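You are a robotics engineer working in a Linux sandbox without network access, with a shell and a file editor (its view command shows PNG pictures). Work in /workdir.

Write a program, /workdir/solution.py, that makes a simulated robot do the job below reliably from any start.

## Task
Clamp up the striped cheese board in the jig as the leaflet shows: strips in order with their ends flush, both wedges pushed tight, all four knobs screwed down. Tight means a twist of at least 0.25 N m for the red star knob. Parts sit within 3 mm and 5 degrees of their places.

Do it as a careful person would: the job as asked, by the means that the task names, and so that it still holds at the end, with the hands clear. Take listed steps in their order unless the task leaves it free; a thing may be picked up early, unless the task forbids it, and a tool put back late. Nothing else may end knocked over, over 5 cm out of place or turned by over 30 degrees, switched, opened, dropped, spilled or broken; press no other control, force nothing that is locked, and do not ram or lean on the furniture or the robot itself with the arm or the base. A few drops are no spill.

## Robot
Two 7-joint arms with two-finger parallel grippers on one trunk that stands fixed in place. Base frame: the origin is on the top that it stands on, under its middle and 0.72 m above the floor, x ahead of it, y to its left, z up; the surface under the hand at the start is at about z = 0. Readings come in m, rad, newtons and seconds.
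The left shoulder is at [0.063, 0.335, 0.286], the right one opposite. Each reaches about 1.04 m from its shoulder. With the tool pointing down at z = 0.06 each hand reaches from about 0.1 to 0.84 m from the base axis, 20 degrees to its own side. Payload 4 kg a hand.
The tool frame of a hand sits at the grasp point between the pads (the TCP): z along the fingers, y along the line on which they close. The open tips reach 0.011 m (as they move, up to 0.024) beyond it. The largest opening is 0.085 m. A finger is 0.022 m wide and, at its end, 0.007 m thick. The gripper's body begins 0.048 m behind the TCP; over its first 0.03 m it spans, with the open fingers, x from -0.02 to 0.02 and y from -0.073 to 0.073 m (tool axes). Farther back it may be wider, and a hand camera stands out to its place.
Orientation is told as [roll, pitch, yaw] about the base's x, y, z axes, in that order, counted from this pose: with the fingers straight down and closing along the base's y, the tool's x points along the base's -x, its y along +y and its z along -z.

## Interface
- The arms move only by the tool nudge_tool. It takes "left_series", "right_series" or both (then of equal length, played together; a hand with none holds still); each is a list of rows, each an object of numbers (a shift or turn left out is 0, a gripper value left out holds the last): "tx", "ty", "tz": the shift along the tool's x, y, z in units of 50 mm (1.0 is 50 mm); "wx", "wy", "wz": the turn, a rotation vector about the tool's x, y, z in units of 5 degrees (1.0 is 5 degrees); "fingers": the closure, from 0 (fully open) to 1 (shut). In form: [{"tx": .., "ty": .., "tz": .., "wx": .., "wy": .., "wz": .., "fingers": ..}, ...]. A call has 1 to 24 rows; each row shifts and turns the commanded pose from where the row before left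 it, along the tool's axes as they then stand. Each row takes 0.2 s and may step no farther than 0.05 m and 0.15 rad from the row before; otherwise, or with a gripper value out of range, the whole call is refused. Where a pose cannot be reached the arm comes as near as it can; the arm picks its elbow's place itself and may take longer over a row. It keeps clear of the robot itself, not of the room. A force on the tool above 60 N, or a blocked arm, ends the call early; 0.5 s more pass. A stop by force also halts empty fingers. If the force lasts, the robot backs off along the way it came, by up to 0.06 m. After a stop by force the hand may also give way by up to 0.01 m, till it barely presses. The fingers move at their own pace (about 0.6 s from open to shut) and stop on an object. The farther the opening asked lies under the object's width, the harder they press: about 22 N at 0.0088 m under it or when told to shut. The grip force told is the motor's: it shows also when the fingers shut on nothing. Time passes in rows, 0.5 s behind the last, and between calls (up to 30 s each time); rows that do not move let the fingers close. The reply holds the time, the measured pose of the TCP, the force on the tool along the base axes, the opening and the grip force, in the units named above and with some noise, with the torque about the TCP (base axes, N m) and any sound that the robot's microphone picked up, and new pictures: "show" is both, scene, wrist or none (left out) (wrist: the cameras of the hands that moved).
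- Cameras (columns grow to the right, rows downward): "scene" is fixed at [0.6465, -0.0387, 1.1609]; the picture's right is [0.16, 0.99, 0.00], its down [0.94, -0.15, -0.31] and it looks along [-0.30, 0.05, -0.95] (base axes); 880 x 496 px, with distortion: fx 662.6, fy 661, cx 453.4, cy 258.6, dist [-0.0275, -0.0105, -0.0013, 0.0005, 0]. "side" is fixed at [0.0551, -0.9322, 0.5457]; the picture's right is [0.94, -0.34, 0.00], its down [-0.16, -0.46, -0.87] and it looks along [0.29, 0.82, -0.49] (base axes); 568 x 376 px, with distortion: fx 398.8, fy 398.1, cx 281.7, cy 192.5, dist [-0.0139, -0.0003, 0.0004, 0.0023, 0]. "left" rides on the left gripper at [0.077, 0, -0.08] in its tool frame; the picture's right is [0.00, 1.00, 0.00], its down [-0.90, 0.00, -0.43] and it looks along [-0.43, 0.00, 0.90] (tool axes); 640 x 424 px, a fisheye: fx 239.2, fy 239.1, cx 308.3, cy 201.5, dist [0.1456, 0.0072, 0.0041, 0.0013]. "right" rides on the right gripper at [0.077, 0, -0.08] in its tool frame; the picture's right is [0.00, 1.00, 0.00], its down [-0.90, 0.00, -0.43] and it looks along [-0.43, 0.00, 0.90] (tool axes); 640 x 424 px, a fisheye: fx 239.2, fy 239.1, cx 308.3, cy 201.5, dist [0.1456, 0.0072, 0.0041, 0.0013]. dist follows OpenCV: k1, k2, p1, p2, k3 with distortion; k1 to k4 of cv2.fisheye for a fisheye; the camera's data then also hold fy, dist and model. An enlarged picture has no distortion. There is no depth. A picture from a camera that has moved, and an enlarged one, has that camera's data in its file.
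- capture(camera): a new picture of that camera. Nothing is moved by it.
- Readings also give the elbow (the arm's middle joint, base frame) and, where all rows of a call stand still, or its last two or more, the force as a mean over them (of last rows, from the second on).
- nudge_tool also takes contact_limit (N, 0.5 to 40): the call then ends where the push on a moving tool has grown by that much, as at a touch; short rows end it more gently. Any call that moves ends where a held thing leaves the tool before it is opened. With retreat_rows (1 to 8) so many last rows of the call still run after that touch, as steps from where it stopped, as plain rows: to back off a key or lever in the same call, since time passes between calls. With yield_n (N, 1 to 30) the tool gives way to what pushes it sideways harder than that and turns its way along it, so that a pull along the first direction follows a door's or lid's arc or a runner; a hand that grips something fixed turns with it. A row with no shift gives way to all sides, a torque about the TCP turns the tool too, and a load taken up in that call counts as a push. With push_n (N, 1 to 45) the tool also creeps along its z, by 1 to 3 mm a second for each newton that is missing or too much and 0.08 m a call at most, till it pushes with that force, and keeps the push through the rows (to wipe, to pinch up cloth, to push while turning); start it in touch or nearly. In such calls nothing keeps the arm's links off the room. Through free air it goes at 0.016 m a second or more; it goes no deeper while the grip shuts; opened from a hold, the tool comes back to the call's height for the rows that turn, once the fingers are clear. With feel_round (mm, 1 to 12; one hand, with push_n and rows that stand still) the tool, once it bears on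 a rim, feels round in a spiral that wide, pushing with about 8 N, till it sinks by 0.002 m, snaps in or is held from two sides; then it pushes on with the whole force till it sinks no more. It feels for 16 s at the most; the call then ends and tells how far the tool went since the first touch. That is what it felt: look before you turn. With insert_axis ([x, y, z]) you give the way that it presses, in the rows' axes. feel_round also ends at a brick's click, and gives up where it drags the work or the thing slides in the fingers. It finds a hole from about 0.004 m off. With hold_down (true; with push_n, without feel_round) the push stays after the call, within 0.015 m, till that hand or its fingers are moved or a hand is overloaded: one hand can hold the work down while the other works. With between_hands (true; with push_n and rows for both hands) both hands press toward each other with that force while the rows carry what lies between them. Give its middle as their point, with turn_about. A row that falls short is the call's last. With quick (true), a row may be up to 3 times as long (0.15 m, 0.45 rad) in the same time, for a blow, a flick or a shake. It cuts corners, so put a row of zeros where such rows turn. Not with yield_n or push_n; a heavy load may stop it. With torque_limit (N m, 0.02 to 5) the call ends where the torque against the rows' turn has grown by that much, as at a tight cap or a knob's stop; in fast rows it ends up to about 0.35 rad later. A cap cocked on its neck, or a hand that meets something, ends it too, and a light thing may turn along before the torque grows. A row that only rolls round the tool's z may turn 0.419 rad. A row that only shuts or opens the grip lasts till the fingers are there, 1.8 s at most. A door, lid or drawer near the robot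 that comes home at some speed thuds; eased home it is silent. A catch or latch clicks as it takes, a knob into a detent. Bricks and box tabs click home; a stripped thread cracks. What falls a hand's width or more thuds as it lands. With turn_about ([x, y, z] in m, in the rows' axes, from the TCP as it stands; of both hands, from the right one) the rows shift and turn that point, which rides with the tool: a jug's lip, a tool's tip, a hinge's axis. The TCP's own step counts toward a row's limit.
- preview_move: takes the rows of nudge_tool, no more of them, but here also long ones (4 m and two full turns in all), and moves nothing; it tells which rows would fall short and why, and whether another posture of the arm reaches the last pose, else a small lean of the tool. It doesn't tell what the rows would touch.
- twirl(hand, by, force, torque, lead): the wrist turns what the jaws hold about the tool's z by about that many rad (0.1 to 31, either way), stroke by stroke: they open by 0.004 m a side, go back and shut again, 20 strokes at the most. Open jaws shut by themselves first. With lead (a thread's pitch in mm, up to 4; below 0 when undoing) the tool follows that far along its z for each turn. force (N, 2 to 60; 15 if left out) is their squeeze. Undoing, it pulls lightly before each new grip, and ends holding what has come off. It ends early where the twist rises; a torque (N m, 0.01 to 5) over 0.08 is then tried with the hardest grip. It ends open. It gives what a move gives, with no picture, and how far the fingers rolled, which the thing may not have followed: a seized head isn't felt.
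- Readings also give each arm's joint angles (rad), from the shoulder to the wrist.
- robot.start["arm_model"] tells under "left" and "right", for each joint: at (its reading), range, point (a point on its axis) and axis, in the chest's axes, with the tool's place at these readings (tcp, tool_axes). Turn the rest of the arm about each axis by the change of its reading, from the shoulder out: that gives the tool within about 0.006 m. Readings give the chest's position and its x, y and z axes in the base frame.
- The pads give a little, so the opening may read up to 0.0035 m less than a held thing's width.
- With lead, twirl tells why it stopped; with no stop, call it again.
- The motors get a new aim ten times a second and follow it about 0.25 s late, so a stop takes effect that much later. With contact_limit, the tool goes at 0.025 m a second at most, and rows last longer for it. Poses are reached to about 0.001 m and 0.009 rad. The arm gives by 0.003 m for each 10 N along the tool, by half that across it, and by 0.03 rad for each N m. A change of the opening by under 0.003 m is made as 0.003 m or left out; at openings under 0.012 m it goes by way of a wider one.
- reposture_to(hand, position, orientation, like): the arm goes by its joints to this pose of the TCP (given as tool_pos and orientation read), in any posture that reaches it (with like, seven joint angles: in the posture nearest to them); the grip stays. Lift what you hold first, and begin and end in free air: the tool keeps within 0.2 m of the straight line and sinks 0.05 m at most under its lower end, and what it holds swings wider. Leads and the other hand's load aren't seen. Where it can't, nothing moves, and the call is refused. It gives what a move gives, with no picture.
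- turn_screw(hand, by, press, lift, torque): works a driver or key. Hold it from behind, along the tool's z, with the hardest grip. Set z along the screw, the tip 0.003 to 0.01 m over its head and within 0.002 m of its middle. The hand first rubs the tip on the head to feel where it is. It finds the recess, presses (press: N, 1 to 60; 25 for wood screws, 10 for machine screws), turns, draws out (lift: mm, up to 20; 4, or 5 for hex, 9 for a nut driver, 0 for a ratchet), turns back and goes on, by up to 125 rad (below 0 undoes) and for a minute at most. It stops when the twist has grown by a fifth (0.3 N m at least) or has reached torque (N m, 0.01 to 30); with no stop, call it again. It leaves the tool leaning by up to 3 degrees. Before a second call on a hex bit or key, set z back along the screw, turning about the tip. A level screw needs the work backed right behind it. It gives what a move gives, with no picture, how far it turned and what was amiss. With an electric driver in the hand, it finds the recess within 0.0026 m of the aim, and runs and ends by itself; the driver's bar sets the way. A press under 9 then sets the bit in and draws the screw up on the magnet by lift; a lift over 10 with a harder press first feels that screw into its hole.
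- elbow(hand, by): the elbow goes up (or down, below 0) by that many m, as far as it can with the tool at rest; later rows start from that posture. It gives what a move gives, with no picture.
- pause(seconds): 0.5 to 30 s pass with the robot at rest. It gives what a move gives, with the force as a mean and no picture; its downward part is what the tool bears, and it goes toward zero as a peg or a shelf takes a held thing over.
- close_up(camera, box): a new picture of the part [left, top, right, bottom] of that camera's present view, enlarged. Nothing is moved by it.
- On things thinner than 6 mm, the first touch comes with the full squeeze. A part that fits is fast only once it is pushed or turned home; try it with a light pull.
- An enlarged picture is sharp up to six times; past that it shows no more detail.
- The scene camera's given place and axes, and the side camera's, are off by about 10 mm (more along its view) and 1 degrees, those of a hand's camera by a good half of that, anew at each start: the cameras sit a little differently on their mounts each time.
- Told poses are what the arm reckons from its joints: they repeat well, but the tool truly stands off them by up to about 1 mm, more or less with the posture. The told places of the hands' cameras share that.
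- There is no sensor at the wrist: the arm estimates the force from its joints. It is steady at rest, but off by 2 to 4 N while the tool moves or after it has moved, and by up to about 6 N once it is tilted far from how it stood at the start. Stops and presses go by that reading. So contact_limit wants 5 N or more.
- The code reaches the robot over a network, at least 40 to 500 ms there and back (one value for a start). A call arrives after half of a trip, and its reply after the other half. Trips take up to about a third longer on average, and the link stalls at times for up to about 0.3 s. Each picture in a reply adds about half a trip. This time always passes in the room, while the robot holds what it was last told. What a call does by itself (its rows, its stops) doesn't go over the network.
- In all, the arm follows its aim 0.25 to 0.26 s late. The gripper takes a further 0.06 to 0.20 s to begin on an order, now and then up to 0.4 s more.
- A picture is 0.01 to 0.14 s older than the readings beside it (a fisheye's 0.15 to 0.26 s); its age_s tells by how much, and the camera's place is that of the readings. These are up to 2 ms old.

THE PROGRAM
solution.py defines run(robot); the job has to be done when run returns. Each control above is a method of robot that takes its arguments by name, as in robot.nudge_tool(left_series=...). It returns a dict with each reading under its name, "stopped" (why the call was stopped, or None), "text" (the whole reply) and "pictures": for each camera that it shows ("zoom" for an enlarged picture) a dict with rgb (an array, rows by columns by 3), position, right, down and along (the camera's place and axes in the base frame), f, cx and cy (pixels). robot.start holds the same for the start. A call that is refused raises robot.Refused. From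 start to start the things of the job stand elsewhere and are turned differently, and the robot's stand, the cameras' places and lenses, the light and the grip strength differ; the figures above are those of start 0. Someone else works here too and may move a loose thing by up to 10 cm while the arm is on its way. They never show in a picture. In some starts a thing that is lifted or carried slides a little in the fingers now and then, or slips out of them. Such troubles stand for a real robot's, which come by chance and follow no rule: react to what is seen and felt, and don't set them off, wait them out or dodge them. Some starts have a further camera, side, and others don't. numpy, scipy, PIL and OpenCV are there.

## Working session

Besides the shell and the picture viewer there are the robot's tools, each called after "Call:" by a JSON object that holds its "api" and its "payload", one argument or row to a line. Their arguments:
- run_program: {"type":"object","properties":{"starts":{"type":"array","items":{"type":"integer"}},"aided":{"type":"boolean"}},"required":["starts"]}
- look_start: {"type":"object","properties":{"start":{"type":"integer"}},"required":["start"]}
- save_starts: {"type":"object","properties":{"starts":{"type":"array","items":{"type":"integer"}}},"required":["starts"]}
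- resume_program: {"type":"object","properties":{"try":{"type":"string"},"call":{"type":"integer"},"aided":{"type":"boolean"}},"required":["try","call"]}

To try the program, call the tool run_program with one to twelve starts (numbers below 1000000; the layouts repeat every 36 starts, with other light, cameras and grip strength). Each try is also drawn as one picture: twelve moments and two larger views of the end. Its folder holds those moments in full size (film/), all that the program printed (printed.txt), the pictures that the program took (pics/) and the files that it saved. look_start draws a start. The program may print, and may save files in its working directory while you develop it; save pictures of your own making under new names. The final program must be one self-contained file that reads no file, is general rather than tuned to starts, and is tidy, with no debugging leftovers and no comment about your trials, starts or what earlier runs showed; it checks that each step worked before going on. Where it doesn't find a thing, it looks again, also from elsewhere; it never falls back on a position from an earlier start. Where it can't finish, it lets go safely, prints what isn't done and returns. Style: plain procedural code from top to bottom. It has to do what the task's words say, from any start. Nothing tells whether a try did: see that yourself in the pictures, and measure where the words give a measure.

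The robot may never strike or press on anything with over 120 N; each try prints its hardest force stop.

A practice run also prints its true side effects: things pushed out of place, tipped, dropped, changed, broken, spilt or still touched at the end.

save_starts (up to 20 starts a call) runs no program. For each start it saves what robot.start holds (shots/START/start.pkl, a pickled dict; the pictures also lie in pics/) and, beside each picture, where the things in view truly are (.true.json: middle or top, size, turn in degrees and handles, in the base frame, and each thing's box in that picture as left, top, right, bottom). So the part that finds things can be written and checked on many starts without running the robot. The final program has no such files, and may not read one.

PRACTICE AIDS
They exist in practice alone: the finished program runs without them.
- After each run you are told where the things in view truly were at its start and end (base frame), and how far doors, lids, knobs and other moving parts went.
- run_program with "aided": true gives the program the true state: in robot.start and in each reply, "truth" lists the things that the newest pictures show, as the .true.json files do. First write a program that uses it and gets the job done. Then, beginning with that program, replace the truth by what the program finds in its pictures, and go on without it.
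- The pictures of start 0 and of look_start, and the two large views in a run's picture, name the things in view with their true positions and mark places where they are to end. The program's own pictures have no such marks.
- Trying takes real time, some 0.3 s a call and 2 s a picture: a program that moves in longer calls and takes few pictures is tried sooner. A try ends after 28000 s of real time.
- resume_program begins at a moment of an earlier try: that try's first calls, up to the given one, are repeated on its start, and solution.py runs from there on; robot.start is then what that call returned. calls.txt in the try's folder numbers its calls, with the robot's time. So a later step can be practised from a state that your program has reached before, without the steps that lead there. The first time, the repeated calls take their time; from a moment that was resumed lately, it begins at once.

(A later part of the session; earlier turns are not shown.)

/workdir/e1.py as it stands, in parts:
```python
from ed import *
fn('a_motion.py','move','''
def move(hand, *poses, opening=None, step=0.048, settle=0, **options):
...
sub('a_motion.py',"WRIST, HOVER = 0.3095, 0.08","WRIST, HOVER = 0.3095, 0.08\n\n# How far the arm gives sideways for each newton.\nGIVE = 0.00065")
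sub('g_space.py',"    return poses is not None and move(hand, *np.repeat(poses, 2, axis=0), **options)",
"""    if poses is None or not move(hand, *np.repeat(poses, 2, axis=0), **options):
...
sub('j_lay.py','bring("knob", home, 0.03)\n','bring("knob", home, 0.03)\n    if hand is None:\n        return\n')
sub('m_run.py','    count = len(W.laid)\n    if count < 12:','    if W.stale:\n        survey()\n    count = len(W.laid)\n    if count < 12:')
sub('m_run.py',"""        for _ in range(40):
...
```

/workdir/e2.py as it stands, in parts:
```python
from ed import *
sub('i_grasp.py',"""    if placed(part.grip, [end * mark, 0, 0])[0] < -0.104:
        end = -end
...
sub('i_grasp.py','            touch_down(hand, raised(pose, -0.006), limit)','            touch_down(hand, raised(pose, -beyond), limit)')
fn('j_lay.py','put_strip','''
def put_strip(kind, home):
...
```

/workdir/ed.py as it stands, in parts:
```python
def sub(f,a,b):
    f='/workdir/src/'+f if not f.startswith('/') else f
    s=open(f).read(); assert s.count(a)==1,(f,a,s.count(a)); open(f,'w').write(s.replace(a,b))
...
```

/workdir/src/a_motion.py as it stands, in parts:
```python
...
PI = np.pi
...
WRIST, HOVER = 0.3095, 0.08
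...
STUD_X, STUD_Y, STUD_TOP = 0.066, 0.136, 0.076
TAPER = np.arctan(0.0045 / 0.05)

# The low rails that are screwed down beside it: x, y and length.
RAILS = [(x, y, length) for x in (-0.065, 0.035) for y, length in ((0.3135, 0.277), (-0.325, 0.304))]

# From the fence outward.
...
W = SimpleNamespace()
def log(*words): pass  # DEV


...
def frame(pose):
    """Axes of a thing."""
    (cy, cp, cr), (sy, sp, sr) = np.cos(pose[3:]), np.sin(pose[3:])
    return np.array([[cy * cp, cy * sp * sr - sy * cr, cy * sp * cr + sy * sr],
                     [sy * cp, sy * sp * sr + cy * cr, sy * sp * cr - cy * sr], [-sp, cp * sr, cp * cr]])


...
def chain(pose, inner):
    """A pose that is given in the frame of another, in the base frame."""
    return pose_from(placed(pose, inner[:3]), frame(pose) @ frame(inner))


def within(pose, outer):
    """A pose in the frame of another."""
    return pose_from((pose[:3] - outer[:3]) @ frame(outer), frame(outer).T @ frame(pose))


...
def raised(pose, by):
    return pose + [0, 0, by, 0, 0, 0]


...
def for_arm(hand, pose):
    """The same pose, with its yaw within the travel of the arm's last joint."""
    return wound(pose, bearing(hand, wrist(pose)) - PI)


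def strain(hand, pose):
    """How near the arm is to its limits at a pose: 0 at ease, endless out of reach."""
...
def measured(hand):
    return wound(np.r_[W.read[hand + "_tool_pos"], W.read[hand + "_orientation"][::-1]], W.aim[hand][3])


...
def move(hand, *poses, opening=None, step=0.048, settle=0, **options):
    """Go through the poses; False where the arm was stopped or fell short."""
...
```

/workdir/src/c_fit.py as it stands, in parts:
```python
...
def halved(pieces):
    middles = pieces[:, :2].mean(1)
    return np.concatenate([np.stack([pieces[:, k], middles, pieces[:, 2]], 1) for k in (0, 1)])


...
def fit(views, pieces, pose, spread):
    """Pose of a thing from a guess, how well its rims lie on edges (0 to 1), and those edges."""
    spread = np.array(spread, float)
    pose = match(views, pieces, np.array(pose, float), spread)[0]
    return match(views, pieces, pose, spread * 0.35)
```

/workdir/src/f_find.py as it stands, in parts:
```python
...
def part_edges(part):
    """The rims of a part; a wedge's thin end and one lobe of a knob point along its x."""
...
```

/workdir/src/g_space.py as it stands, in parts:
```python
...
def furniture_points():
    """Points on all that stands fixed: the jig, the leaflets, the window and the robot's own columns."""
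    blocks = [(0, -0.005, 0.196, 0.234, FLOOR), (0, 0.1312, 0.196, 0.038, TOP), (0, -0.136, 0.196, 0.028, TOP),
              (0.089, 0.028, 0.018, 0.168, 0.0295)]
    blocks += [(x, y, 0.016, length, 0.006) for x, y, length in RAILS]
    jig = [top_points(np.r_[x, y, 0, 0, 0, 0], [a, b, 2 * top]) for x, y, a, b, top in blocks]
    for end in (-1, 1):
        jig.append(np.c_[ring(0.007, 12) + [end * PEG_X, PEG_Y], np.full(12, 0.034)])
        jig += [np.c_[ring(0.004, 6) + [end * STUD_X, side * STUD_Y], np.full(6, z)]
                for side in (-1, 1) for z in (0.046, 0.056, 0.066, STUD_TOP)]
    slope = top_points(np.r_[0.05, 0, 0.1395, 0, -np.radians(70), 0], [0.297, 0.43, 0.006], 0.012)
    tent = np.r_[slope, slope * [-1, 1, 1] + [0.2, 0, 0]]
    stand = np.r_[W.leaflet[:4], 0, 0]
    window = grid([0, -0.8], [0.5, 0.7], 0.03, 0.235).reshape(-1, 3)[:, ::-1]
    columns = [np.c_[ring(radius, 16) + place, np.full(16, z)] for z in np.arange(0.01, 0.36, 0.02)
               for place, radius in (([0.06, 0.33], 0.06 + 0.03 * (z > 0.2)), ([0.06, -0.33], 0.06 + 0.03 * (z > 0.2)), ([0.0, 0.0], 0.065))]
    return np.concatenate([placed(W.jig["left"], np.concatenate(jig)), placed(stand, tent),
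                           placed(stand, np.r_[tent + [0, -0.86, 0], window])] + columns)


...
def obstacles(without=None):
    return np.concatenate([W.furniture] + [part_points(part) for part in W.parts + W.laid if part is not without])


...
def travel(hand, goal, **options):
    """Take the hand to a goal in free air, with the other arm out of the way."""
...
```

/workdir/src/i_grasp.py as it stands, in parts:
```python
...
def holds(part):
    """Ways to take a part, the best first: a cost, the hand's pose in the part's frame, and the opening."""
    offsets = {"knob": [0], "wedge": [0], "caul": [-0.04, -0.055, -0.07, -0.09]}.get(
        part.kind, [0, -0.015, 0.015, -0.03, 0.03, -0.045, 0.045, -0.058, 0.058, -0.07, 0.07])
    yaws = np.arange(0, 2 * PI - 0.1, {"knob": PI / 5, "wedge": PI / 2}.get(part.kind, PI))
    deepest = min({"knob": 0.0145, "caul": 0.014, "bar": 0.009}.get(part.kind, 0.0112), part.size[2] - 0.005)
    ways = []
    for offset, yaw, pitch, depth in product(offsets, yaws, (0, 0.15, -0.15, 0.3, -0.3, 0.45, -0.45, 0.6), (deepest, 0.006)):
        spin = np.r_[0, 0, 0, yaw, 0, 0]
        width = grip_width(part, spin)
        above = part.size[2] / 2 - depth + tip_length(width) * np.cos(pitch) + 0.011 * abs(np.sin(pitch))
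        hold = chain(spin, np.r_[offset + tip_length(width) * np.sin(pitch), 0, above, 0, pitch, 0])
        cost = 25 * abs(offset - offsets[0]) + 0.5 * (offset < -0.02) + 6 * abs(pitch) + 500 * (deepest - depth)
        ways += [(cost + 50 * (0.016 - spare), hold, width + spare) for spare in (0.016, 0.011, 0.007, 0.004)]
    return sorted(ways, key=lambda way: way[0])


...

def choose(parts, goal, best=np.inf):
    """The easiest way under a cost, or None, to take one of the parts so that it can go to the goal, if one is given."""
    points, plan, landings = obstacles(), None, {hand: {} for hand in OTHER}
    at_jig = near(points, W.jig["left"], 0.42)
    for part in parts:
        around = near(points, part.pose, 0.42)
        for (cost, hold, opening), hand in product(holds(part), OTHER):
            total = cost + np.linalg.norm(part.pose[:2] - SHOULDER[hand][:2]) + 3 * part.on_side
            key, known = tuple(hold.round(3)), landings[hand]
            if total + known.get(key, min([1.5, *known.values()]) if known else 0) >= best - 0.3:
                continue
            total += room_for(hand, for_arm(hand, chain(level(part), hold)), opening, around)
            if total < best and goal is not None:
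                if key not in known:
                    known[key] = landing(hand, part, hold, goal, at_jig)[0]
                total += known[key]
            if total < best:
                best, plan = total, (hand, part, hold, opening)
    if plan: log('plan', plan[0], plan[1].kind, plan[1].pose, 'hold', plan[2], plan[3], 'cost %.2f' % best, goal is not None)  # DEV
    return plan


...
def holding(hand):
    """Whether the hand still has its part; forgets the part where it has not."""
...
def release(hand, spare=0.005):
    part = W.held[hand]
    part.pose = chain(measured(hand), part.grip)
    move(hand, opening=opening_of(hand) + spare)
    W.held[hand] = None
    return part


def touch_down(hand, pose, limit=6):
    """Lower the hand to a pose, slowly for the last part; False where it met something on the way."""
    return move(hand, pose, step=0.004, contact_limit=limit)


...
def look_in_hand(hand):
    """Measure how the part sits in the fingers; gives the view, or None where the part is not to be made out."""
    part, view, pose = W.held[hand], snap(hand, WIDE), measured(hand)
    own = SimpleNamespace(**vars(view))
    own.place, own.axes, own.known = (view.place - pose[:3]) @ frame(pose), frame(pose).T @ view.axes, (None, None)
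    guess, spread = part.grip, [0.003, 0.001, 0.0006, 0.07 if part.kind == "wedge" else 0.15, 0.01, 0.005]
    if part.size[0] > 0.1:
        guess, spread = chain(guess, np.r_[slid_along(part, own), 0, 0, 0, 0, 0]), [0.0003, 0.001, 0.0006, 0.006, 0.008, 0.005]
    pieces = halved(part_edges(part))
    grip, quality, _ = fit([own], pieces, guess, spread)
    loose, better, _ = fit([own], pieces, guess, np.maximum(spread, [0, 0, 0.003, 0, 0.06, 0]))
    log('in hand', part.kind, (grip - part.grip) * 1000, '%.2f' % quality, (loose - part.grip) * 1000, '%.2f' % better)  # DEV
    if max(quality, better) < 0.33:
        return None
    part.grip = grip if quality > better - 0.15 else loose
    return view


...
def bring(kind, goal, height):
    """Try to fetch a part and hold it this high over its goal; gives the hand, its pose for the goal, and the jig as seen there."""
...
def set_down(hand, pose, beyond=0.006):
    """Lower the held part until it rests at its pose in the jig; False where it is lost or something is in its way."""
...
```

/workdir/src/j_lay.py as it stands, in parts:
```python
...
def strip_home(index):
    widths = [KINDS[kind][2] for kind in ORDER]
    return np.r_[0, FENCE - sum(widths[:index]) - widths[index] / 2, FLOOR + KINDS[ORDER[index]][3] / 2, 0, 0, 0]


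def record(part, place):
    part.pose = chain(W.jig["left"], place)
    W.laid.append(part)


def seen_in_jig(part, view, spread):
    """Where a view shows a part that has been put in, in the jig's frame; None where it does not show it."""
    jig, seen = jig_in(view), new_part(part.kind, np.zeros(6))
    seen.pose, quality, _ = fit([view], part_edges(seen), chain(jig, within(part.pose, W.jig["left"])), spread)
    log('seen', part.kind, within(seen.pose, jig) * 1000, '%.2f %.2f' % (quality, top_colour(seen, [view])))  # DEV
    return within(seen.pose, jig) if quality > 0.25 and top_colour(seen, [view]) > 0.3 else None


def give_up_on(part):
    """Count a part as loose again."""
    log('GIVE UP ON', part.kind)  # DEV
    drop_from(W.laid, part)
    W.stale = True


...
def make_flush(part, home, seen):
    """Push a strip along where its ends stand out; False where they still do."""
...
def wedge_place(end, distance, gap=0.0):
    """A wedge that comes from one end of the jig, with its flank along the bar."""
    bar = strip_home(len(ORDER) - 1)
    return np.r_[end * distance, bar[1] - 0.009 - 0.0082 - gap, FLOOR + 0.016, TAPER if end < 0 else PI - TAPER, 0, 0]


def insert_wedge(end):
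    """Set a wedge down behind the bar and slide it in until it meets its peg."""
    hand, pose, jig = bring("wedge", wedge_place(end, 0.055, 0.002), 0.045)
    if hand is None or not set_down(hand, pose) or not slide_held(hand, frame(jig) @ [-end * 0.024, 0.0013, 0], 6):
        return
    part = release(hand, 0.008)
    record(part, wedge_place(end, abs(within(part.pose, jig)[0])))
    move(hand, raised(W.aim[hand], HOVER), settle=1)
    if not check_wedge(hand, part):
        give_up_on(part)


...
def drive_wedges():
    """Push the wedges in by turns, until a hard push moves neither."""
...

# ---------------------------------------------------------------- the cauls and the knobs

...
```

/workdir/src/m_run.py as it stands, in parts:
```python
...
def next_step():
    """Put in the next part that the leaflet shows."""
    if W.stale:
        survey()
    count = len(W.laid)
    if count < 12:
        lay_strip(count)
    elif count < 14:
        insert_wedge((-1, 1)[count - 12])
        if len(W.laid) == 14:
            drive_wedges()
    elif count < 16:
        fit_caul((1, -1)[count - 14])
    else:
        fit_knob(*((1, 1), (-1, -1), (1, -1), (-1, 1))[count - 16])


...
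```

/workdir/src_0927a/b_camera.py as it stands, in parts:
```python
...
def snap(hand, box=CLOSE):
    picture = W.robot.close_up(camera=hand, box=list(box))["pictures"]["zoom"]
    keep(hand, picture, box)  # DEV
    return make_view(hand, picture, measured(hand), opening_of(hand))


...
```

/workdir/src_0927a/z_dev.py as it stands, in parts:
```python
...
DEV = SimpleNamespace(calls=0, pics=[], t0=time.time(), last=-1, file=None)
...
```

View /workdir/v/a.png

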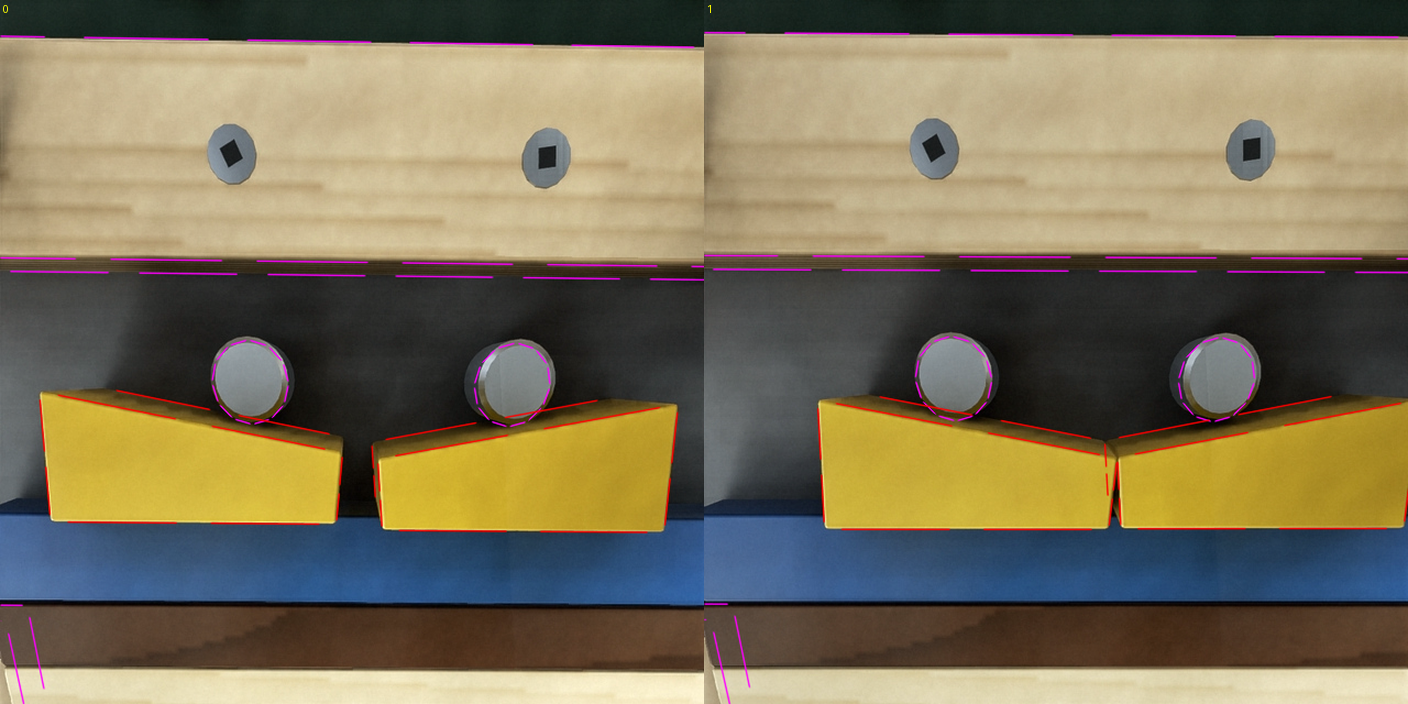

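```bash
cd /workdir && cat > e3.py <<'EOF'
from ed import *
sub('a_motion.py',"TAPER = np.arctan(0.0045 / 0.05)\n","TAPER = np.arctan(0.0045 / 0.05)\n\n# From the jig's middle to that of a tight wedge: a millimetre deeper than the leaflet draws it, so that the two all but meet.\nWEDGE_IN = 0.026\n")
sub('g_space.py',"np.full(12, 0.034)","np.full(12, 0.038)")
sub('i_grasp.py','"caul": 0.014, "bar": 0.009}','"caul": 0.014, "bar": 0.009, "wedge": 0.009}')
sub('i_grasp.py',"part.grip, [0.003, 0.001, 0.0006, 0.07 if","part.grip, [0.003, 0.0015, 0.0006, 0.07 if")
sub('i_grasp.py',"[0.0003, 0.001, 0.0006, 0.006, 0.008, 0.005]","[0.0003, 0.0015, 0.0006, 0.006, 0.008, 0.005]")
sub('j_lay.py',"fit([view], part_edges(seen), chain","fit([view], halved(part_edges(seen)), chain")
sub('j_lay.py','def give_up_on(part):','''def view_over(x, y):
    """A picture from over a point of the jig, by the hand that gets there most easily."""
    poses = [(hand, for_arm(hand, chain(chain(W.jig[hand], np.r_[x, y, 0.135, yaw, 0, 0]), np.r_[0.055, 0, 0, 0, 0, 0])))
             for hand in OTHER for yaw in (PI / 2, -PI / 2)]
    for hand, pose in sorted(poses, key=lambda way: strain(*way) + np.abs(way[1] - W.aim[way[0]]) @ [3, 3, 3, 0.1, 0, 0]):
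        if travel(hand, pose, opening=0.085):
            return snap(hand)
    raise RuntimeError("the jig is out of reach")


def give_up_on(part):''')
s=open('src/j_lay.py').read()
a=s.index('def insert_wedge');b=s.index('# ---------------------------------------------------------------- the cauls')
s=s[:a]+'''def drive(hand, goal):
    """Push the held wedge along the bar until the hand has truly come to the goal, against the arm's give."""
    heading = np.r_[frame(W.jig[hand])[:, 0], 0, 0, 0]
    going = move(hand, goal, step=0.002, contact_limit=15, settle=1)
    for _ in range(4):
        short = (goal - measured(hand)) @ heading
        log('drive %.1f' % (short * 1000), W.read[hand + '_contact_force'])  # DEV
        if abs(short) < 0.0003 or not going:
            break
        going = move(hand, W.aim[hand] + 0.9 * short * heading, step=0.002, contact_limit=15, settle=1)
    move(hand, W.aim[hand] + 0.6 * ((measured(hand) - W.aim[hand]) @ heading) * heading)


def insert_wedge(end):
    """Set a wedge down behind the bar and push it in between the bar and its peg."""
    hand, pose, jig = bring("wedge", wedge_place(end, 0.055, 0.002), 0.045)
    if hand is None or not set_down(hand, pose):
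        return
    pose[2] = measured(hand)[2] + 0.0005
    move(hand, raised(pose, 0.001), pose + np.r_[frame(jig) @ [-end * 0.02, 0.0015, 0], 0, 0, 0], step=0.004)
    drive(hand, pose + np.r_[frame(jig) @ [-end * (0.055 - WEDGE_IN), 0.002, 0], 0, 0, 0])
    if holding(hand):
        record(release(hand, 0.008), wedge_place(end, WEDGE_IN))
    move(hand, raised(W.aim[hand], HOVER))


def shift_wedge(part, by):
    """Take hold of a wedge that is in, and move it along the bar."""
    plan = choose([part], None, across=False)
    if plan is None:
        return
    hand, _, hold, opening = plan
    pose = for_arm(hand, chain(chain(W.jig[hand], within(part.pose, W.jig["left"])), hold))
    if travel(hand, raised(pose, HOVER), opening=opening) and move(hand, raised(pose, 0.02)) and touch_down(hand, pose):
        move(hand, opening=0.0)
        along = frame(W.jig[hand])[:, 0]
        drive(hand, W.aim[hand] + np.r_[along * (by + (measured(hand) - W.aim[hand])[:3] @ along), 0, 0, 0])
        move(hand, opening=opening)
    move(hand, raised(W.aim[hand], HOVER))


def tighten_wedges():
    """Look at the wedges and the bar, and put right what is not in its place; False where a wedge is not there."""
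    bar, wedges = W.laid[11], W.laid[12:14]
    for _ in range(7):
        view = view_over(0, -0.085)
        places = [seen_in_jig(part, view, [0.003, 0.001, 0.0005, 0.02, 0.005, 0.005]) for part in wedges]
        for part, place in zip(wedges, places):
            if place is None:
                give_up_on(part)
                return False
            part.pose = chain(W.jig["left"], wedge_place(np.sign(place[0]), abs(place[0])))
        seen = seen_in_jig(bar, view, [0.003, 0.001, 0.0004, 0.004, 0.002, 0.002])
        errors = [np.copysign(WEDGE_IN, place[0]) - place[0] for place in places]
        worst = np.argmax(np.abs(errors))
        if seen is not None and abs(seen[0]) > 0.002:
            make_flush(bar, strip_home(11), seen)
        elif abs(errors[worst]) > 0.0009:
            shift_wedge(wedges[worst], errors[worst])
        else:
            return True
    if abs(errors[worst]) > 0.002:
        raise RuntimeError("the wedges do not come tight")
    return True


'''+s[b:]
open('src/j_lay.py','w').write(s)
sub('i_grasp.py','def choose(parts, goal, best=np.inf):','def choose(parts, goal, best=np.inf, across=True):')
sub('i_grasp.py',"    points, plan, landings = obstacles(), None,","    points, plan, landings = obstacles(), None,")
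sub('i_grasp.py',"            if total + known.get(","            if (not across and abs(np.sin(hold[3])) > 0.7) or total + known.get(")
sub('m_run.py',"""        insert_wedge((-1, 1)[count - 12])
        if len(W.laid) == 14:
            drive_wedges()
""","""        insert_wedge(1 if count == 13 and within(W.laid[12].pose, W.jig["left"])[0] < 0 else -1)
        if len(W.laid) == 14:
            tighten_wedges()
""")
EOF
python e3.py && python build.py 14
```

```text
1631 lines
```

Call:
{"api": "run_program", "payload": {
  "starts": [0,4,12,16,29,34]
}}

```text
start 0: the program ran to its end; ended at 703 s after 470 calls; force stops 0; side effects: none; picture: runs/019_start0/film.png
truly, at the start (base frame, m): walnut strip middle [0.343, 0.345, 0.016], turned -90.0 degrees; maple strip middle [0.336, -0.162, 0.016], turned -89.0 degrees; padauk strip middle [0.231, 0.276, 0.013], turned -102.0 degrees; maple strip middle [0.318, -0.379, 0.016], turned -91.0 degrees; walnut strip middle [0.339, 0.436, 0.016], turned -91.0 degrees; cherry strip middle [0.32, -0.238, 0.016], turned -97.0 degrees; walnut strip middle [0.441, 0.225, 0.013], turned 95.0 degrees; maple strip middle [0.342, 0.4, 0.016], turned -90.0 degrees; padauk strip middle [0.254, -0.343, 0.014], turned -86.0 degrees; maple strip middle [0.147, 0.195, 0.01], turned -97.0 degrees; walnut strip middle [0.28, -0.489, 0.01], turned 104.0 degrees; pressure bar middle [0.333, -0.43, 0.015], turned -90.0 degrees; yellow wedge middle [0.465, -0.327, 0.016], turned 14.0 degrees; clamping caul middle [0.505, 0.04, 0.012], turned -90.0 degrees; yellow wedge middle [0.462, -0.246, 0.016], turned 168.0 degrees; clamping caul middle [0.56, -0.351, 0.012], turned -80.0 degrees
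truly, at the end (base frame, m): walnut strip middle [0.347, 0.067, 0.028], turned -90.0 degrees; maple strip middle [0.348, 0.082, 0.028], turned -90.0 degrees; padauk strip middle [0.348, 0.096, 0.028], turned -90.0 degrees; maple strip middle [0.347, 0.008, 0.028], turned -90.0 degrees; walnut strip middle [0.346, -0.035, 0.028], turned -90.0 degrees; cherry strip middle [0.347, 0.045, 0.028], turned -90.0 degrees; walnut strip middle [0.348, 0.125, 0.028], turned 90.0 degrees; maple strip middle [0.346, -0.02, 0.028], turned -90.0 degrees; padauk strip middle [0.347, -0.006, 0.028], turned -90.0 degrees; maple strip middle [0.348, 0.11, 0.028], turned -90.0 degrees; walnut strip middle [0.347, 0.023, 0.028], turned -90.0 degrees; pressure bar middle [0.347, -0.051, 0.027], turned -90.0 degrees; yellow wedge middle [0.373, -0.068, 0.034], turned 85.0 degrees; clamping caul middle [0.505, 0.04, 0.012], turned -90.0 degrees; yellow wedge middle [0.322, -0.068, 0.034], turned -85.0 degrees; clamping caul middle [0.56, -0.351, 0.012], turned -80.0 degrees
14 parts 2 surveys
time 703 real 764

start 4: the program ran to its end; ended at 879 s after 542 calls; force stops 0; side effects: none; picture: runs/019_start4/film.png
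truly, at the start (base frame, m): walnut strip middle [0.334, 0.338, 0.016], turned -90.0 degrees; maple strip middle [0.246, -0.154, 0.014], turned -87.0 degrees; padauk strip middle [0.517, 0.275, 0.01], turned 89.0 degrees; maple strip middle [0.415, -0.393, 0.014], turned -87.0 degrees; walnut strip middle [0.261, 0.405, 0.015], turned -80.0 degrees; cherry strip middle [0.344, -0.243, 0.016], turned -91.0 degrees; walnut strip middle [0.569, 0.383, 0.01], turned 166.0 degrees; maple strip middle [0.128, 0.123, 0.01], turned 47.0 degrees; padauk strip middle [0.329, -0.334, 0.016], turned -91.0 degrees; maple strip middle [0.339, 0.285, 0.016], turned -73.0 degrees; walnut strip middle [0.336, -0.289, 0.016], turned -89.0 degrees; pressure bar middle [0.443, -0.488, 0.012], turned -108.0 degrees; yellow wedge middle [0.521, -0.395, 0.016], turned -1.0 degrees; clamping caul middle [0.484, -0.048, 0.012], turned -96.0 degrees; yellow wedge middle [0.484, -0.31, 0.016], turned 62.0 degrees; clamping caul middle [0.605, -0.368, 0.012], turned 96.0 degrees
truly, at the end (base frame, m): walnut strip middle [0.348, 0.125, 0.028], turned -90.0 degrees; maple strip middle [0.348, -0.02, 0.028], turned -90.0 degrees; padauk strip middle [0.347, -0.006, 0.028], turned 90.0 degrees; maple strip middle [0.348, 0.082, 0.028], turned -90.0 degrees; walnut strip middle [0.348, -0.035, 0.028], turned -90.0 degrees; cherry strip middle [0.348, 0.045, 0.028], turned -90.0 degrees; walnut strip middle [0.348, 0.067, 0.028], turned -90.0 degrees; maple strip middle [0.348, 0.008, 0.028], turned 90.0 degrees; padauk strip middle [0.348, 0.096, 0.028], turned -90.0 degrees; maple strip middle [0.348, 0.11, 0.028], turned -90.0 degrees; walnut strip middle [0.348, 0.023, 0.028], turned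 -90.0 degrees; pressure bar middle [0.348, -0.051, 0.027], turned -90.0 degrees; yellow wedge middle [0.321, -0.068, 0.034], turned -85.0 degrees; clamping caul middle [0.484, -0.048, 0.012], turned -96.0 degrees; yellow wedge middle [0.374, -0.068, 0.034], turned 85.0 degrees; clamping caul middle [0.605, -0.368, 0.012], turned 96.0 degrees
14 parts 4 surveys
time 879 real 902

start 12: the program ran to its end; ended at 869 s after 517 calls; force stops 0; side effects: none; picture: runs/019_start12/film.png
truly, at the start (base frame, m): walnut strip middle [0.232, 0.717, 0.013], turned -109.0 degrees; maple strip middle [0.16, 0.043, 0.01], turned 90.0 degrees; padauk strip middle [0.484, 0.7, 0.01], turned -172.0 degrees; maple strip middle [0.654, 0.053, 0.01], turned -136.0 degrees; walnut strip middle [0.318, 0.861, 0.016], turned -95.0 degrees; cherry strip middle [0.331, 0.16, 0.016], turned -88.0 degrees; walnut strip middle [0.223, 0.612, 0.013], turned -89.0 degrees; maple strip middle [0.323, 0.796, 0.016], turned -89.0 degrees; padauk strip middle [0.47, 0.06, 0.01], turned 12.0 degrees; maple strip middle [0.318, 0.655, 0.016], turned -88.0 degrees; walnut strip middle [0.384, -0.047, 0.016], turned -9.0 degrees; pressure bar middle [0.192, -0.081, 0.009], turned 14.0 degrees; yellow wedge middle [0.676, 0.152, 0.016], turned -71.0 degrees; clamping caul middle [0.492, 0.451, 0.012], turned -94.0 degrees; yellow wedge middle [0.462, 0.189, 0.016], turned -114.0 degrees; clamping caul middle [0.524, 0.033, 0.012], turned -91.0 degrees
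truly, at the end (base frame, m): walnut strip middle [0.348, 0.423, 0.028], turned -90.0 degrees; maple strip middle [0.348, 0.482, 0.028], turned 90.0 degrees; padauk strip middle [0.348, 0.496, 0.028], turned -90.0 degrees; maple strip middle [0.348, 0.51, 0.028], turned -90.0 degrees; walnut strip middle [0.348, 0.467, 0.028], turned -90.0 degrees; cherry strip middle [0.348, 0.445, 0.028], turned -90.0 degrees; walnut strip middle [0.346, 0.365, 0.028], turned 90.0 degrees; maple strip middle [0.348, 0.38, 0.028], turned 90.0 degrees; padauk strip middle [0.348, 0.394, 0.028], turned 90.0 degrees; maple strip middle [0.348, 0.408, 0.028], turned 90.0 degrees; walnut strip middle [0.348, 0.525, 0.028], turned 90.0 degrees; pressure bar middle [0.348, 0.349, 0.027], turned 90.0 degrees; yellow wedge middle [0.374, 0.332, 0.034], turned 85.0 degrees; clamping caul middle [0.492, 0.451, 0.012], turned -94.0 degrees; yellow wedge middle [0.322, 0.332, 0.034], turned -85.0 degrees; clamping caul middle [0.524, 0.033, 0.012], turned -91.0 degrees
14 parts 2 surveys
time 868 real 914

start 16: the program ran to its end; ended at 729 s after 456 calls; force stops 0; side effects: none; picture: runs/019_start16/film.png
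truly, at the start (base frame, m): walnut strip middle [0.33, 0.404, 0.016], turned -91.0 degrees; maple strip middle [0.332, -0.115, 0.016], turned -93.0 degrees; padauk strip middle [0.334, 0.365, 0.016], turned -90.0 degrees; maple strip middle [0.322, -0.308, 0.016], turned 63.0 degrees; walnut strip middle [0.338, 0.543, 0.007], turned 92.0 degrees; cherry strip middle [0.332, -0.183, 0.016], turned -88.0 degrees; walnut strip middle [0.243, 0.25, 0.014], turned -75.0 degrees; maple strip middle [0.283, 0.446, 0.016], turned 81.0 degrees; padauk strip middle [0.255, -0.471, 0.01], turned 84.0 degrees; maple strip middle [0.316, 0.324, 0.016], turned -87.0 degrees; walnut strip middle [0.333, -0.237, 0.016], turned -91.0 degrees; pressure bar middle [0.333, -0.387, 0.015], turned -87.0 degrees; yellow wedge middle [0.472, -0.146, 0.016], turned -94.0 degrees; clamping caul middle [0.5, 0.071, 0.012], turned -95.0 degrees; yellow wedge middle [0.611, -0.231, 0.016], turned -58.0 degrees; clamping caul middle [0.537, -0.288, 0.012], turned -86.0 degrees
truly, at the end (base frame, m): walnut strip middle [0.348, 0.073, 0.028], turned -90.0 degrees; maple strip middle [0.348, 0.058, 0.028], turned -90.0 degrees; padauk strip middle [0.348, 0.146, 0.028], turned -90.0 degrees; maple strip middle [0.348, 0.16, 0.028], turned 90.0 degrees; walnut strip middle [0.348, 0.015, 0.028], turned 90.0 degrees; cherry strip middle [0.348, 0.095, 0.028], turned -90.0 degrees; walnut strip middle [0.348, 0.117, 0.028], turned -90.0 degrees; maple strip middle [0.348, 0.03, 0.028], turned 90.0 degrees; padauk strip middle [0.348, 0.044, 0.028], turned 90.0 degrees; maple strip middle [0.348, 0.132, 0.028], turned -90.0 degrees; walnut strip middle [0.348, 0.175, 0.028], turned 90.0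 degrees; pressure bar middle [0.348, -0.001, 0.027], turned -90.0 degrees; yellow wedge middle [0.322, -0.018, 0.034], turned -85.0 degrees; clamping caul middle [0.5, 0.071, 0.012], turned -95.0 degrees; yellow wedge middle [0.375, -0.019, 0.034], turned 85.0 degrees; clamping caul middle [0.537, -0.288, 0.012], turned -86.0 degrees
14 parts 1 surveys
time 728 real 740

start 29: the program ran to its end; ended at 762 s after 452 calls; force stops 0; side effects: none; picture: runs/019_start29/film.png
truly, at the start (base frame, m): walnut strip middle [0.332, 0.856, 0.016], turned -91.0 degrees; maple strip middle [0.252, 0.34, 0.014], turned -103.0 degrees; padauk strip middle [0.335, 0.818, 0.016], turned -91.0 degrees; maple strip middle [0.155, 0.16, 0.01], turned -111.0 degrees; walnut strip middle [0.316, 0.96, 0.016], turned -78.0 degrees; cherry strip middle [0.34, 0.266, 0.016], turned -86.0 degrees; walnut strip middle [0.32, 0.702, 0.016], turned -89.0 degrees; maple strip middle [0.253, 0.907, 0.014], turned -94.0 degrees; padauk strip middle [0.34, 0.15, 0.016], turned -81.0 degrees; maple strip middle [0.324, 0.759, 0.016], turned -84.0 degrees; walnut strip middle [0.338, 0.205, 0.016], turned -92.0 degrees; pressure bar middle [0.298, -0.007, 0.009], turned -110.0 degrees; yellow wedge middle [0.407, -0.037, 0.016], turned 10.0 degrees; clamping caul middle [0.484, 0.52, 0.012], turned -88.0 degrees; yellow wedge middle [0.632, 0.239, 0.016], turned -74.0 degrees; clamping caul middle [0.571, 0.096, 0.012], turned -141.0 degrees
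truly, at the end (base frame, m): walnut strip middle [0.348, 0.465, 0.028], turned -90.0 degrees; maple strip middle [0.347, 0.48, 0.028], turned -90.0 degrees; padauk strip middle [0.347, 0.494, 0.028], turned 90.0 degrees; maple strip middle [0.347, 0.508, 0.028], turned -90.0 degrees; walnut strip middle [0.347, 0.523, 0.028], turned 90.0 degrees; cherry strip middle [0.347, 0.545, 0.028], turned -90.0 degrees; walnut strip middle [0.347, 0.567, 0.028], turned 90.0 degrees; maple strip middle [0.347, 0.582, 0.028], turned -90.0 degrees; padauk strip middle [0.347, 0.596, 0.028], turned 90.0 degrees; maple strip middle [0.348, 0.61, 0.028], turned 90.0 degrees; walnut strip middle [0.348, 0.625, 0.028], turned -90.0 degrees; pressure bar middle [0.347, 0.449, 0.027], turned -90.0 degrees; yellow wedge middle [0.323, 0.432, 0.034], turned -85.0 degrees; clamping caul middle [0.484, 0.52, 0.012], turned -88.0 degrees; yellow wedge middle [0.375, 0.432, 0.034], turned 85.0 degrees; clamping caul middle [0.571, 0.096, 0.012], turned -141.0 degrees
14 parts 2 surveys
time 762 real 816

start 34: the program ran to its end; ended at 656 s after 402 calls; force stops 0; side effects: none; picture: runs/019_start34/film.png
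truly, at the start (base frame, m): walnut strip middle [0.151, 0.961, 0.01], turned 106.0 degrees; maple strip middle [0.309, 0.303, 0.016], turned -61.0 degrees; padauk strip middle [0.323, 0.813, 0.016], turned -93.0 degrees; maple strip middle [0.336, 0.148, 0.016], turned -73.0 degrees; walnut strip middle [0.345, 0.955, 0.016], turned -85.0 degrees; cherry strip middle [0.453, 0.107, 0.01], turned 3.0 degrees; walnut strip middle [0.328, 0.707, 0.016], turned -82.0 degrees; maple strip middle [0.345, 0.885, 0.016], turned -95.0 degrees; padauk strip middle [0.161, 0.074, 0.01], turned -102.0 degrees; maple strip middle [0.386, 0.753, 0.016], turned -90.0 degrees; walnut strip middle [0.314, 0.233, 0.016], turned -89.0 degrees; pressure bar middle [0.356, -0.024, 0.009], turned -109.0 degrees; yellow wedge middle [0.647, 0.24, 0.016], turned 137.0 degrees; clamping caul middle [0.5, 0.498, 0.012], turned -83.0 degrees; yellow wedge middle [0.445, 0.235, 0.016], turned 29.0 degrees; clamping caul middle [0.54, 0.145, 0.012], turned -97.0 degrees
truly, at the end (base frame, m): walnut strip middle [0.347, 0.523, 0.028], turned -90.0 degrees; maple strip middle [0.347, 0.48, 0.028], turned -90.0 degrees; padauk strip middle [0.348, 0.494, 0.028], turned -90.0 degrees; maple strip middle [0.348, 0.61, 0.028], turned 90.0 degrees; walnut strip middle [0.348, 0.465, 0.028], turned 90.0 degrees; cherry strip middle [0.347, 0.545, 0.028], turned 90.0 degrees; walnut strip middle [0.348, 0.625, 0.028], turned 90.0 degrees; maple strip middle [0.347, 0.582, 0.028], turned -90.0 degrees; padauk strip middle [0.348, 0.596, 0.028], turned -90.0 degrees; maple strip middle [0.347, 0.508, 0.028], turned 90.0 degrees; walnut strip middle [0.347, 0.567, 0.028], turned -90.0 degrees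; pressure bar middle [0.348, 0.449, 0.027], turned -90.0 degrees; yellow wedge middle [0.375, 0.432, 0.034], turned 84.0 degrees; clamping caul middle [0.5, 0.498, 0.012], turned -83.0 degrees; yellow wedge middle [0.323, 0.432, 0.034], turned -85.0 degrees; clamping caul middle [0.54, 0.145, 0.012], turned -97.0 degrees
14 parts 1 surveys
time 656 real 687
```

```bash
cd /workdir && ls && wc -l src/*.py && cat src/a_motion.py
```

```text
C.pkl
J.pkl
ba.py
base.py
build.py
e0.npy
e1.npy
e1.py
e2.py
e3.py
ed.py
exp.py
exp_body.py
fake.py
knobs.pkl
ld.py
lib.py
mont.py
mot.py
old
pics
plot_layout.py
runs
sh.py
shots
show.py
solution.py
src
src_0927a
start0
t.py
t2.py
t3.py
t4.py
t5.py
t6.py
t7.py
tr.py
v
  216 src/a_motion.py
   74 src/b_camera.py
   92 src/c_fit.py
   64 src/d_jig.py
  149 src/f_find.py
  158 src/g_space.py
   94 src/h_survey.py
  418 src/i_grasp.py
  252 src/j_lay.py
   51 src/m_run.py
   60 src/z_dev.py
 1628 total
"""Clamp up the striped cheese board in its jig, as the leaflet shows.

The hand cameras are calibrated on the jig, the loose parts are found by colour and outline, and every
part is looked at before it is taken, in the hand, and where it has been put.
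"""
from itertools import product
from types import SimpleNamespace

import cv2
import numpy as np
from scipy.optimize import least_squares
from scipy.spatial.transform import Rotation

PI = np.pi
DOWN = np.diag([-1.0, 1.0, -1.0])
SHOULDER = {"left": np.array([0.063, 0.335, 0.286]), "right": np.array([0.063, -0.335, 0.286])}
OTHER = {"left": "right", "right": "left"}
SIDE = {"left": 1.0, "right": -1.0}
WRIST, HOVER = 0.3095, 0.08

# How far the arm gives sideways for each newton.
GIVE = 0.00065

# The jig, in its own frame: x along the strips toward the end stop, y toward the fence.
FLOOR, TOP, FENCE, STOP = 0.018, 0.036, 0.1122, 0.0803
PEG_X, PEG_Y = 0.024, -0.1035
STUD_X, STUD_Y, STUD_TOP = 0.066, 0.136, 0.076
TAPER = np.arctan(0.0045 / 0.05)

# From the jig's middle to that of a tight wedge: a millimetre deeper than the leaflet draws it, so that the two all but meet.
WEDGE_IN = 0.026

# The low rails that are screwed down beside it: x, y and length.
RAILS = [(x, y, length) for x in (-0.065, 0.035) for y, length in ((0.3135, 0.277), (-0.325, 0.304))]

# From the fence outward.
ORDER = ["walnut", "maple", "padauk", "maple", "walnut", "cherry", "walnut", "maple", "padauk", "maple", "walnut", "bar"]

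# For each kind of part: colour, length, width, height and how many there are.
KINDS = {
    "caul": ("pale", 0.296, 0.022, 0.024, 2), "maple": ("pale", 0.160, 0.016, 0.019, 4),
    "walnut": ("walnut", 0.160, 0.014, 0.019, 4), "padauk": ("red", 0.160, 0.012, 0.019, 2),
    "cherry": ("cherry", 0.160, 0.030, 0.019, 1), "bar": ("blue", 0.160, 0.018, 0.018, 1),
    "wedge": ("yellow", 0.050, 0.021, 0.032, 2), "knob": ("red", 0.038, 0.0365, 0.022, 4),
}

# For each colour: brightness, red over green, green over blue (logarithms, after white balance).
COLOURS = {
    "mat": [(3.0, -0.2, 0.12), (3.6, -0.27, 0.17), (4.5, -0.23, 0.19), (5.3, -0.15, 0.15)],
    "grey": [(5.35, 0.0, 0.0), (5.55, -0.06, -0.1)],
    "pale": [(4.2, 0.09, 0.16), (5.1, 0.09, 0.2), (5.4, 0.05, 0.14), (5.57, 0.02, 0.02)],
    "pine": [(4.4, 0.3, 0.54), (4.75, 0.25, 0.44), (5.0, 0.19, 0.38), (5.2, 0.15, 0.34), (5.5, 0.09, 0.27)],
    "walnut": [(3.9, 0.36, 0.33), (4.7, 0.33, 0.31), (5.25, 0.22, 0.25), (5.5, 0.22, 0.3)],
    "red": [(4.1, 1.1, 0.33), (4.7, 0.85, 0.3), (5.0, 0.68, 0.3), (5.3, 0.4, 0.25)],
    "cherry": [(4.5, 0.5, 0.71), (5.1, 0.34, 0.62), (5.3, 0.22, 0.55)],
    "yellow": [(4.0, 0.2, 1.0), (4.65, 0.21, 1.1), (5.1, 0.12, 0.88), (5.3, 0.04, 0.65)],
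    "blue": [(4.4, -0.47, -0.42), (5.1, -0.42, -0.27)],
}
HUE = {name: i for i, name in enumerate(COLOURS)}

# Parts of a hand camera's view: ahead of the fingers, round them, and from the picture's top down to them.
AHEAD, CLOSE, WIDE = (143, 0, 473, 210), (158, 30, 458, 330), (138, 0, 478, 340)

# What the program knows at the moment.
W = SimpleNamespace()


def log(*words): pass  # DEV


# ---------------------------------------------------------------- poses: [x, y, z, yaw, pitch, roll]


def turn(vector):
    return Rotation.from_rotvec(vector).as_matrix()


def wrap(angle, period=2 * PI):
    return (angle + period / 2) % period - period / 2


def frame(pose):
    """Axes of a thing."""
    (cy, cp, cr), (sy, sp, sr) = np.cos(pose[3:]), np.sin(pose[3:])
    return np.array([[cy * cp, cy * sp * sr - sy * cr, cy * sp * cr + sy * sr],
                     [sy * cp, sy * sp * sr + cy * cr, sy * sp * cr - cy * sr], [-sp, cp * sr, cp * cr]])


def axes(pose):
    """Axes of a tool, which points down at zero pitch and roll."""
    return frame(pose) @ DOWN


def pose_from(position, matrix):
    return np.r_[position, np.arctan2(matrix[1, 0], matrix[0, 0]), -np.arcsin(np.clip(matrix[2, 0], -1, 1)),
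                 np.arctan2(matrix[2, 1], matrix[2, 2])]


def placed(pose, points):
    return pose[:3] + np.asarray(points) @ frame(pose).T


def chain(pose, inner):
    """A pose that is given in the frame of another, in the base frame."""
    return pose_from(placed(pose, inner[:3]), frame(pose) @ frame(inner))


def within(pose, outer):
    """A pose in the frame of another."""
    return pose_from((pose[:3] - outer[:3]) @ frame(outer), frame(outer).T @ frame(pose))


def undo(pose):
    return within(np.zeros(6), pose)


def raised(pose, by):
    return pose + [0, 0, by, 0, 0, 0]


def bearing(hand, point):
    return np.arctan2(point[1] - SHOULDER[hand][1], point[0] - SHOULDER[hand][0])


def wrist(pose):
    return pose[:3] + WRIST * frame(pose)[:, 2]


def wound(pose, middle):
    """The same pose, with the one of its equal yaws that lies nearest to middle."""
    return np.r_[pose[:3], middle + wrap(pose[3] - middle), pose[4:]]


def for_arm(hand, pose):
    """The same pose, with its yaw within the travel of the arm's last joint."""
    return wound(pose, bearing(hand, wrist(pose)) - PI)


def strain(hand, pose):
    """How near the arm is to its limits at a pose: 0 at ease, endless out of reach."""
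    span = np.linalg.norm(wrist(pose) - SHOULDER[hand])
    twist = abs(pose[3] + PI - bearing(hand, wrist(pose)))
    if not 0.25 < span < 0.722 or twist > 3.0:
        return np.inf
    return 3 * max(0, twist - 2.4) + 40 * max(0, 0.275 - span, span - 0.70)


# ---------------------------------------------------------------- moving


def call(name, **arguments):
    W.read = getattr(W.robot, name)(**arguments)
    note(name, arguments)  # DEV
    return W.read


def measured(hand):
    return wound(np.r_[W.read[hand + "_tool_pos"], W.read[hand + "_orientation"][::-1]], W.aim[hand][3])


def opening_of(hand):
    return W.read[hand + "_gripper_width"]


def between(start, end, step, angle):
    change = end - start
    count = int(max(1, np.ceil(np.linalg.norm(change[:3]) / step), np.ceil(np.abs(change[3:]).sum() / angle)))
    return start + change * np.arange(1, count + 1)[:, None] / count


def move(hand, *poses, opening=None, step=0.048, settle=0, **options):
    """Go through the poses; False where the arm was stopped or fell short."""
    rows, start, last = [], W.aim[hand], W.aim[hand]
    for pose in poses:
        for point in between(last, pose, step, 0.145):
            shift = axes(last).T @ (point[:3] - last[:3]) / 0.05
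            twist = Rotation.from_matrix(axes(last).T @ axes(point)).as_rotvec() / np.radians(5)
            rows.append(dict(zip(("tx", "ty", "tz", "wx", "wy", "wz"), np.r_[shift, twist].tolist())))
            last = point
    rows += [{} for _ in range(settle if rows else 1)]
    if opening is not None:
        rows[0]["fingers"] = float(np.clip(1 - opening / 0.085, 0, 1))
    stopped = None
    for first in range(0, len(rows), 24):
        stopped = stopped or call("nudge_tool", **{hand + "_series": rows[first:first + 24]}, **options)["stopped"]
    W.aim[hand], way = last, (last - start)[:3]
    error = np.abs(measured(hand) - last)
    if stopped and "row's line" in stopped and way.any():
        W.aim[hand] = start + (last - start) * ((measured(hand) - start)[:3] @ way) / (way @ way)
        return False
    if stopped or (poses and not options and (error[:3].max() > 0.01 or error[3:].max() > 0.06)):
        log('move ended', hand, stopped, last, measured(hand), W.read[hand + '_joint angles'])  # DEV
        W.aim[hand] = measured(hand)
        return False
    return True


def reposture(hand, pose, like):
    """Go by the joints to a pose in free air; this also ends any drift between the arm's own aim and the one kept here."""
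    try:
        call("reposture_to", hand=hand, position=pose[:3].tolist(), orientation=wrap(pose[:2:-1]).tolist(), like=list(like))
    except W.robot.Refused:
        log('REFUSED', traceback.format_exc()[-200:])  # DEV
        return False
    W.aim[hand] = pose if not W.read["stopped"] else measured(hand)
    return not W.read["stopped"]


def rest_pose(hand):
    heading = 0.7 * SIDE[hand]
    return np.r_[SHOULDER[hand][:2] + 0.36 * np.array([np.cos(heading), np.sin(heading)]), 0.33, heading - PI, 0, 0]


def straighten(hand):
    """Take up the plain elbow-up posture at the place of rest."""
    reposture(hand, rest_pose(hand), [-0.7, 0.2, 0.0, 1.6, 0.0, 1.35, 0.0])
```

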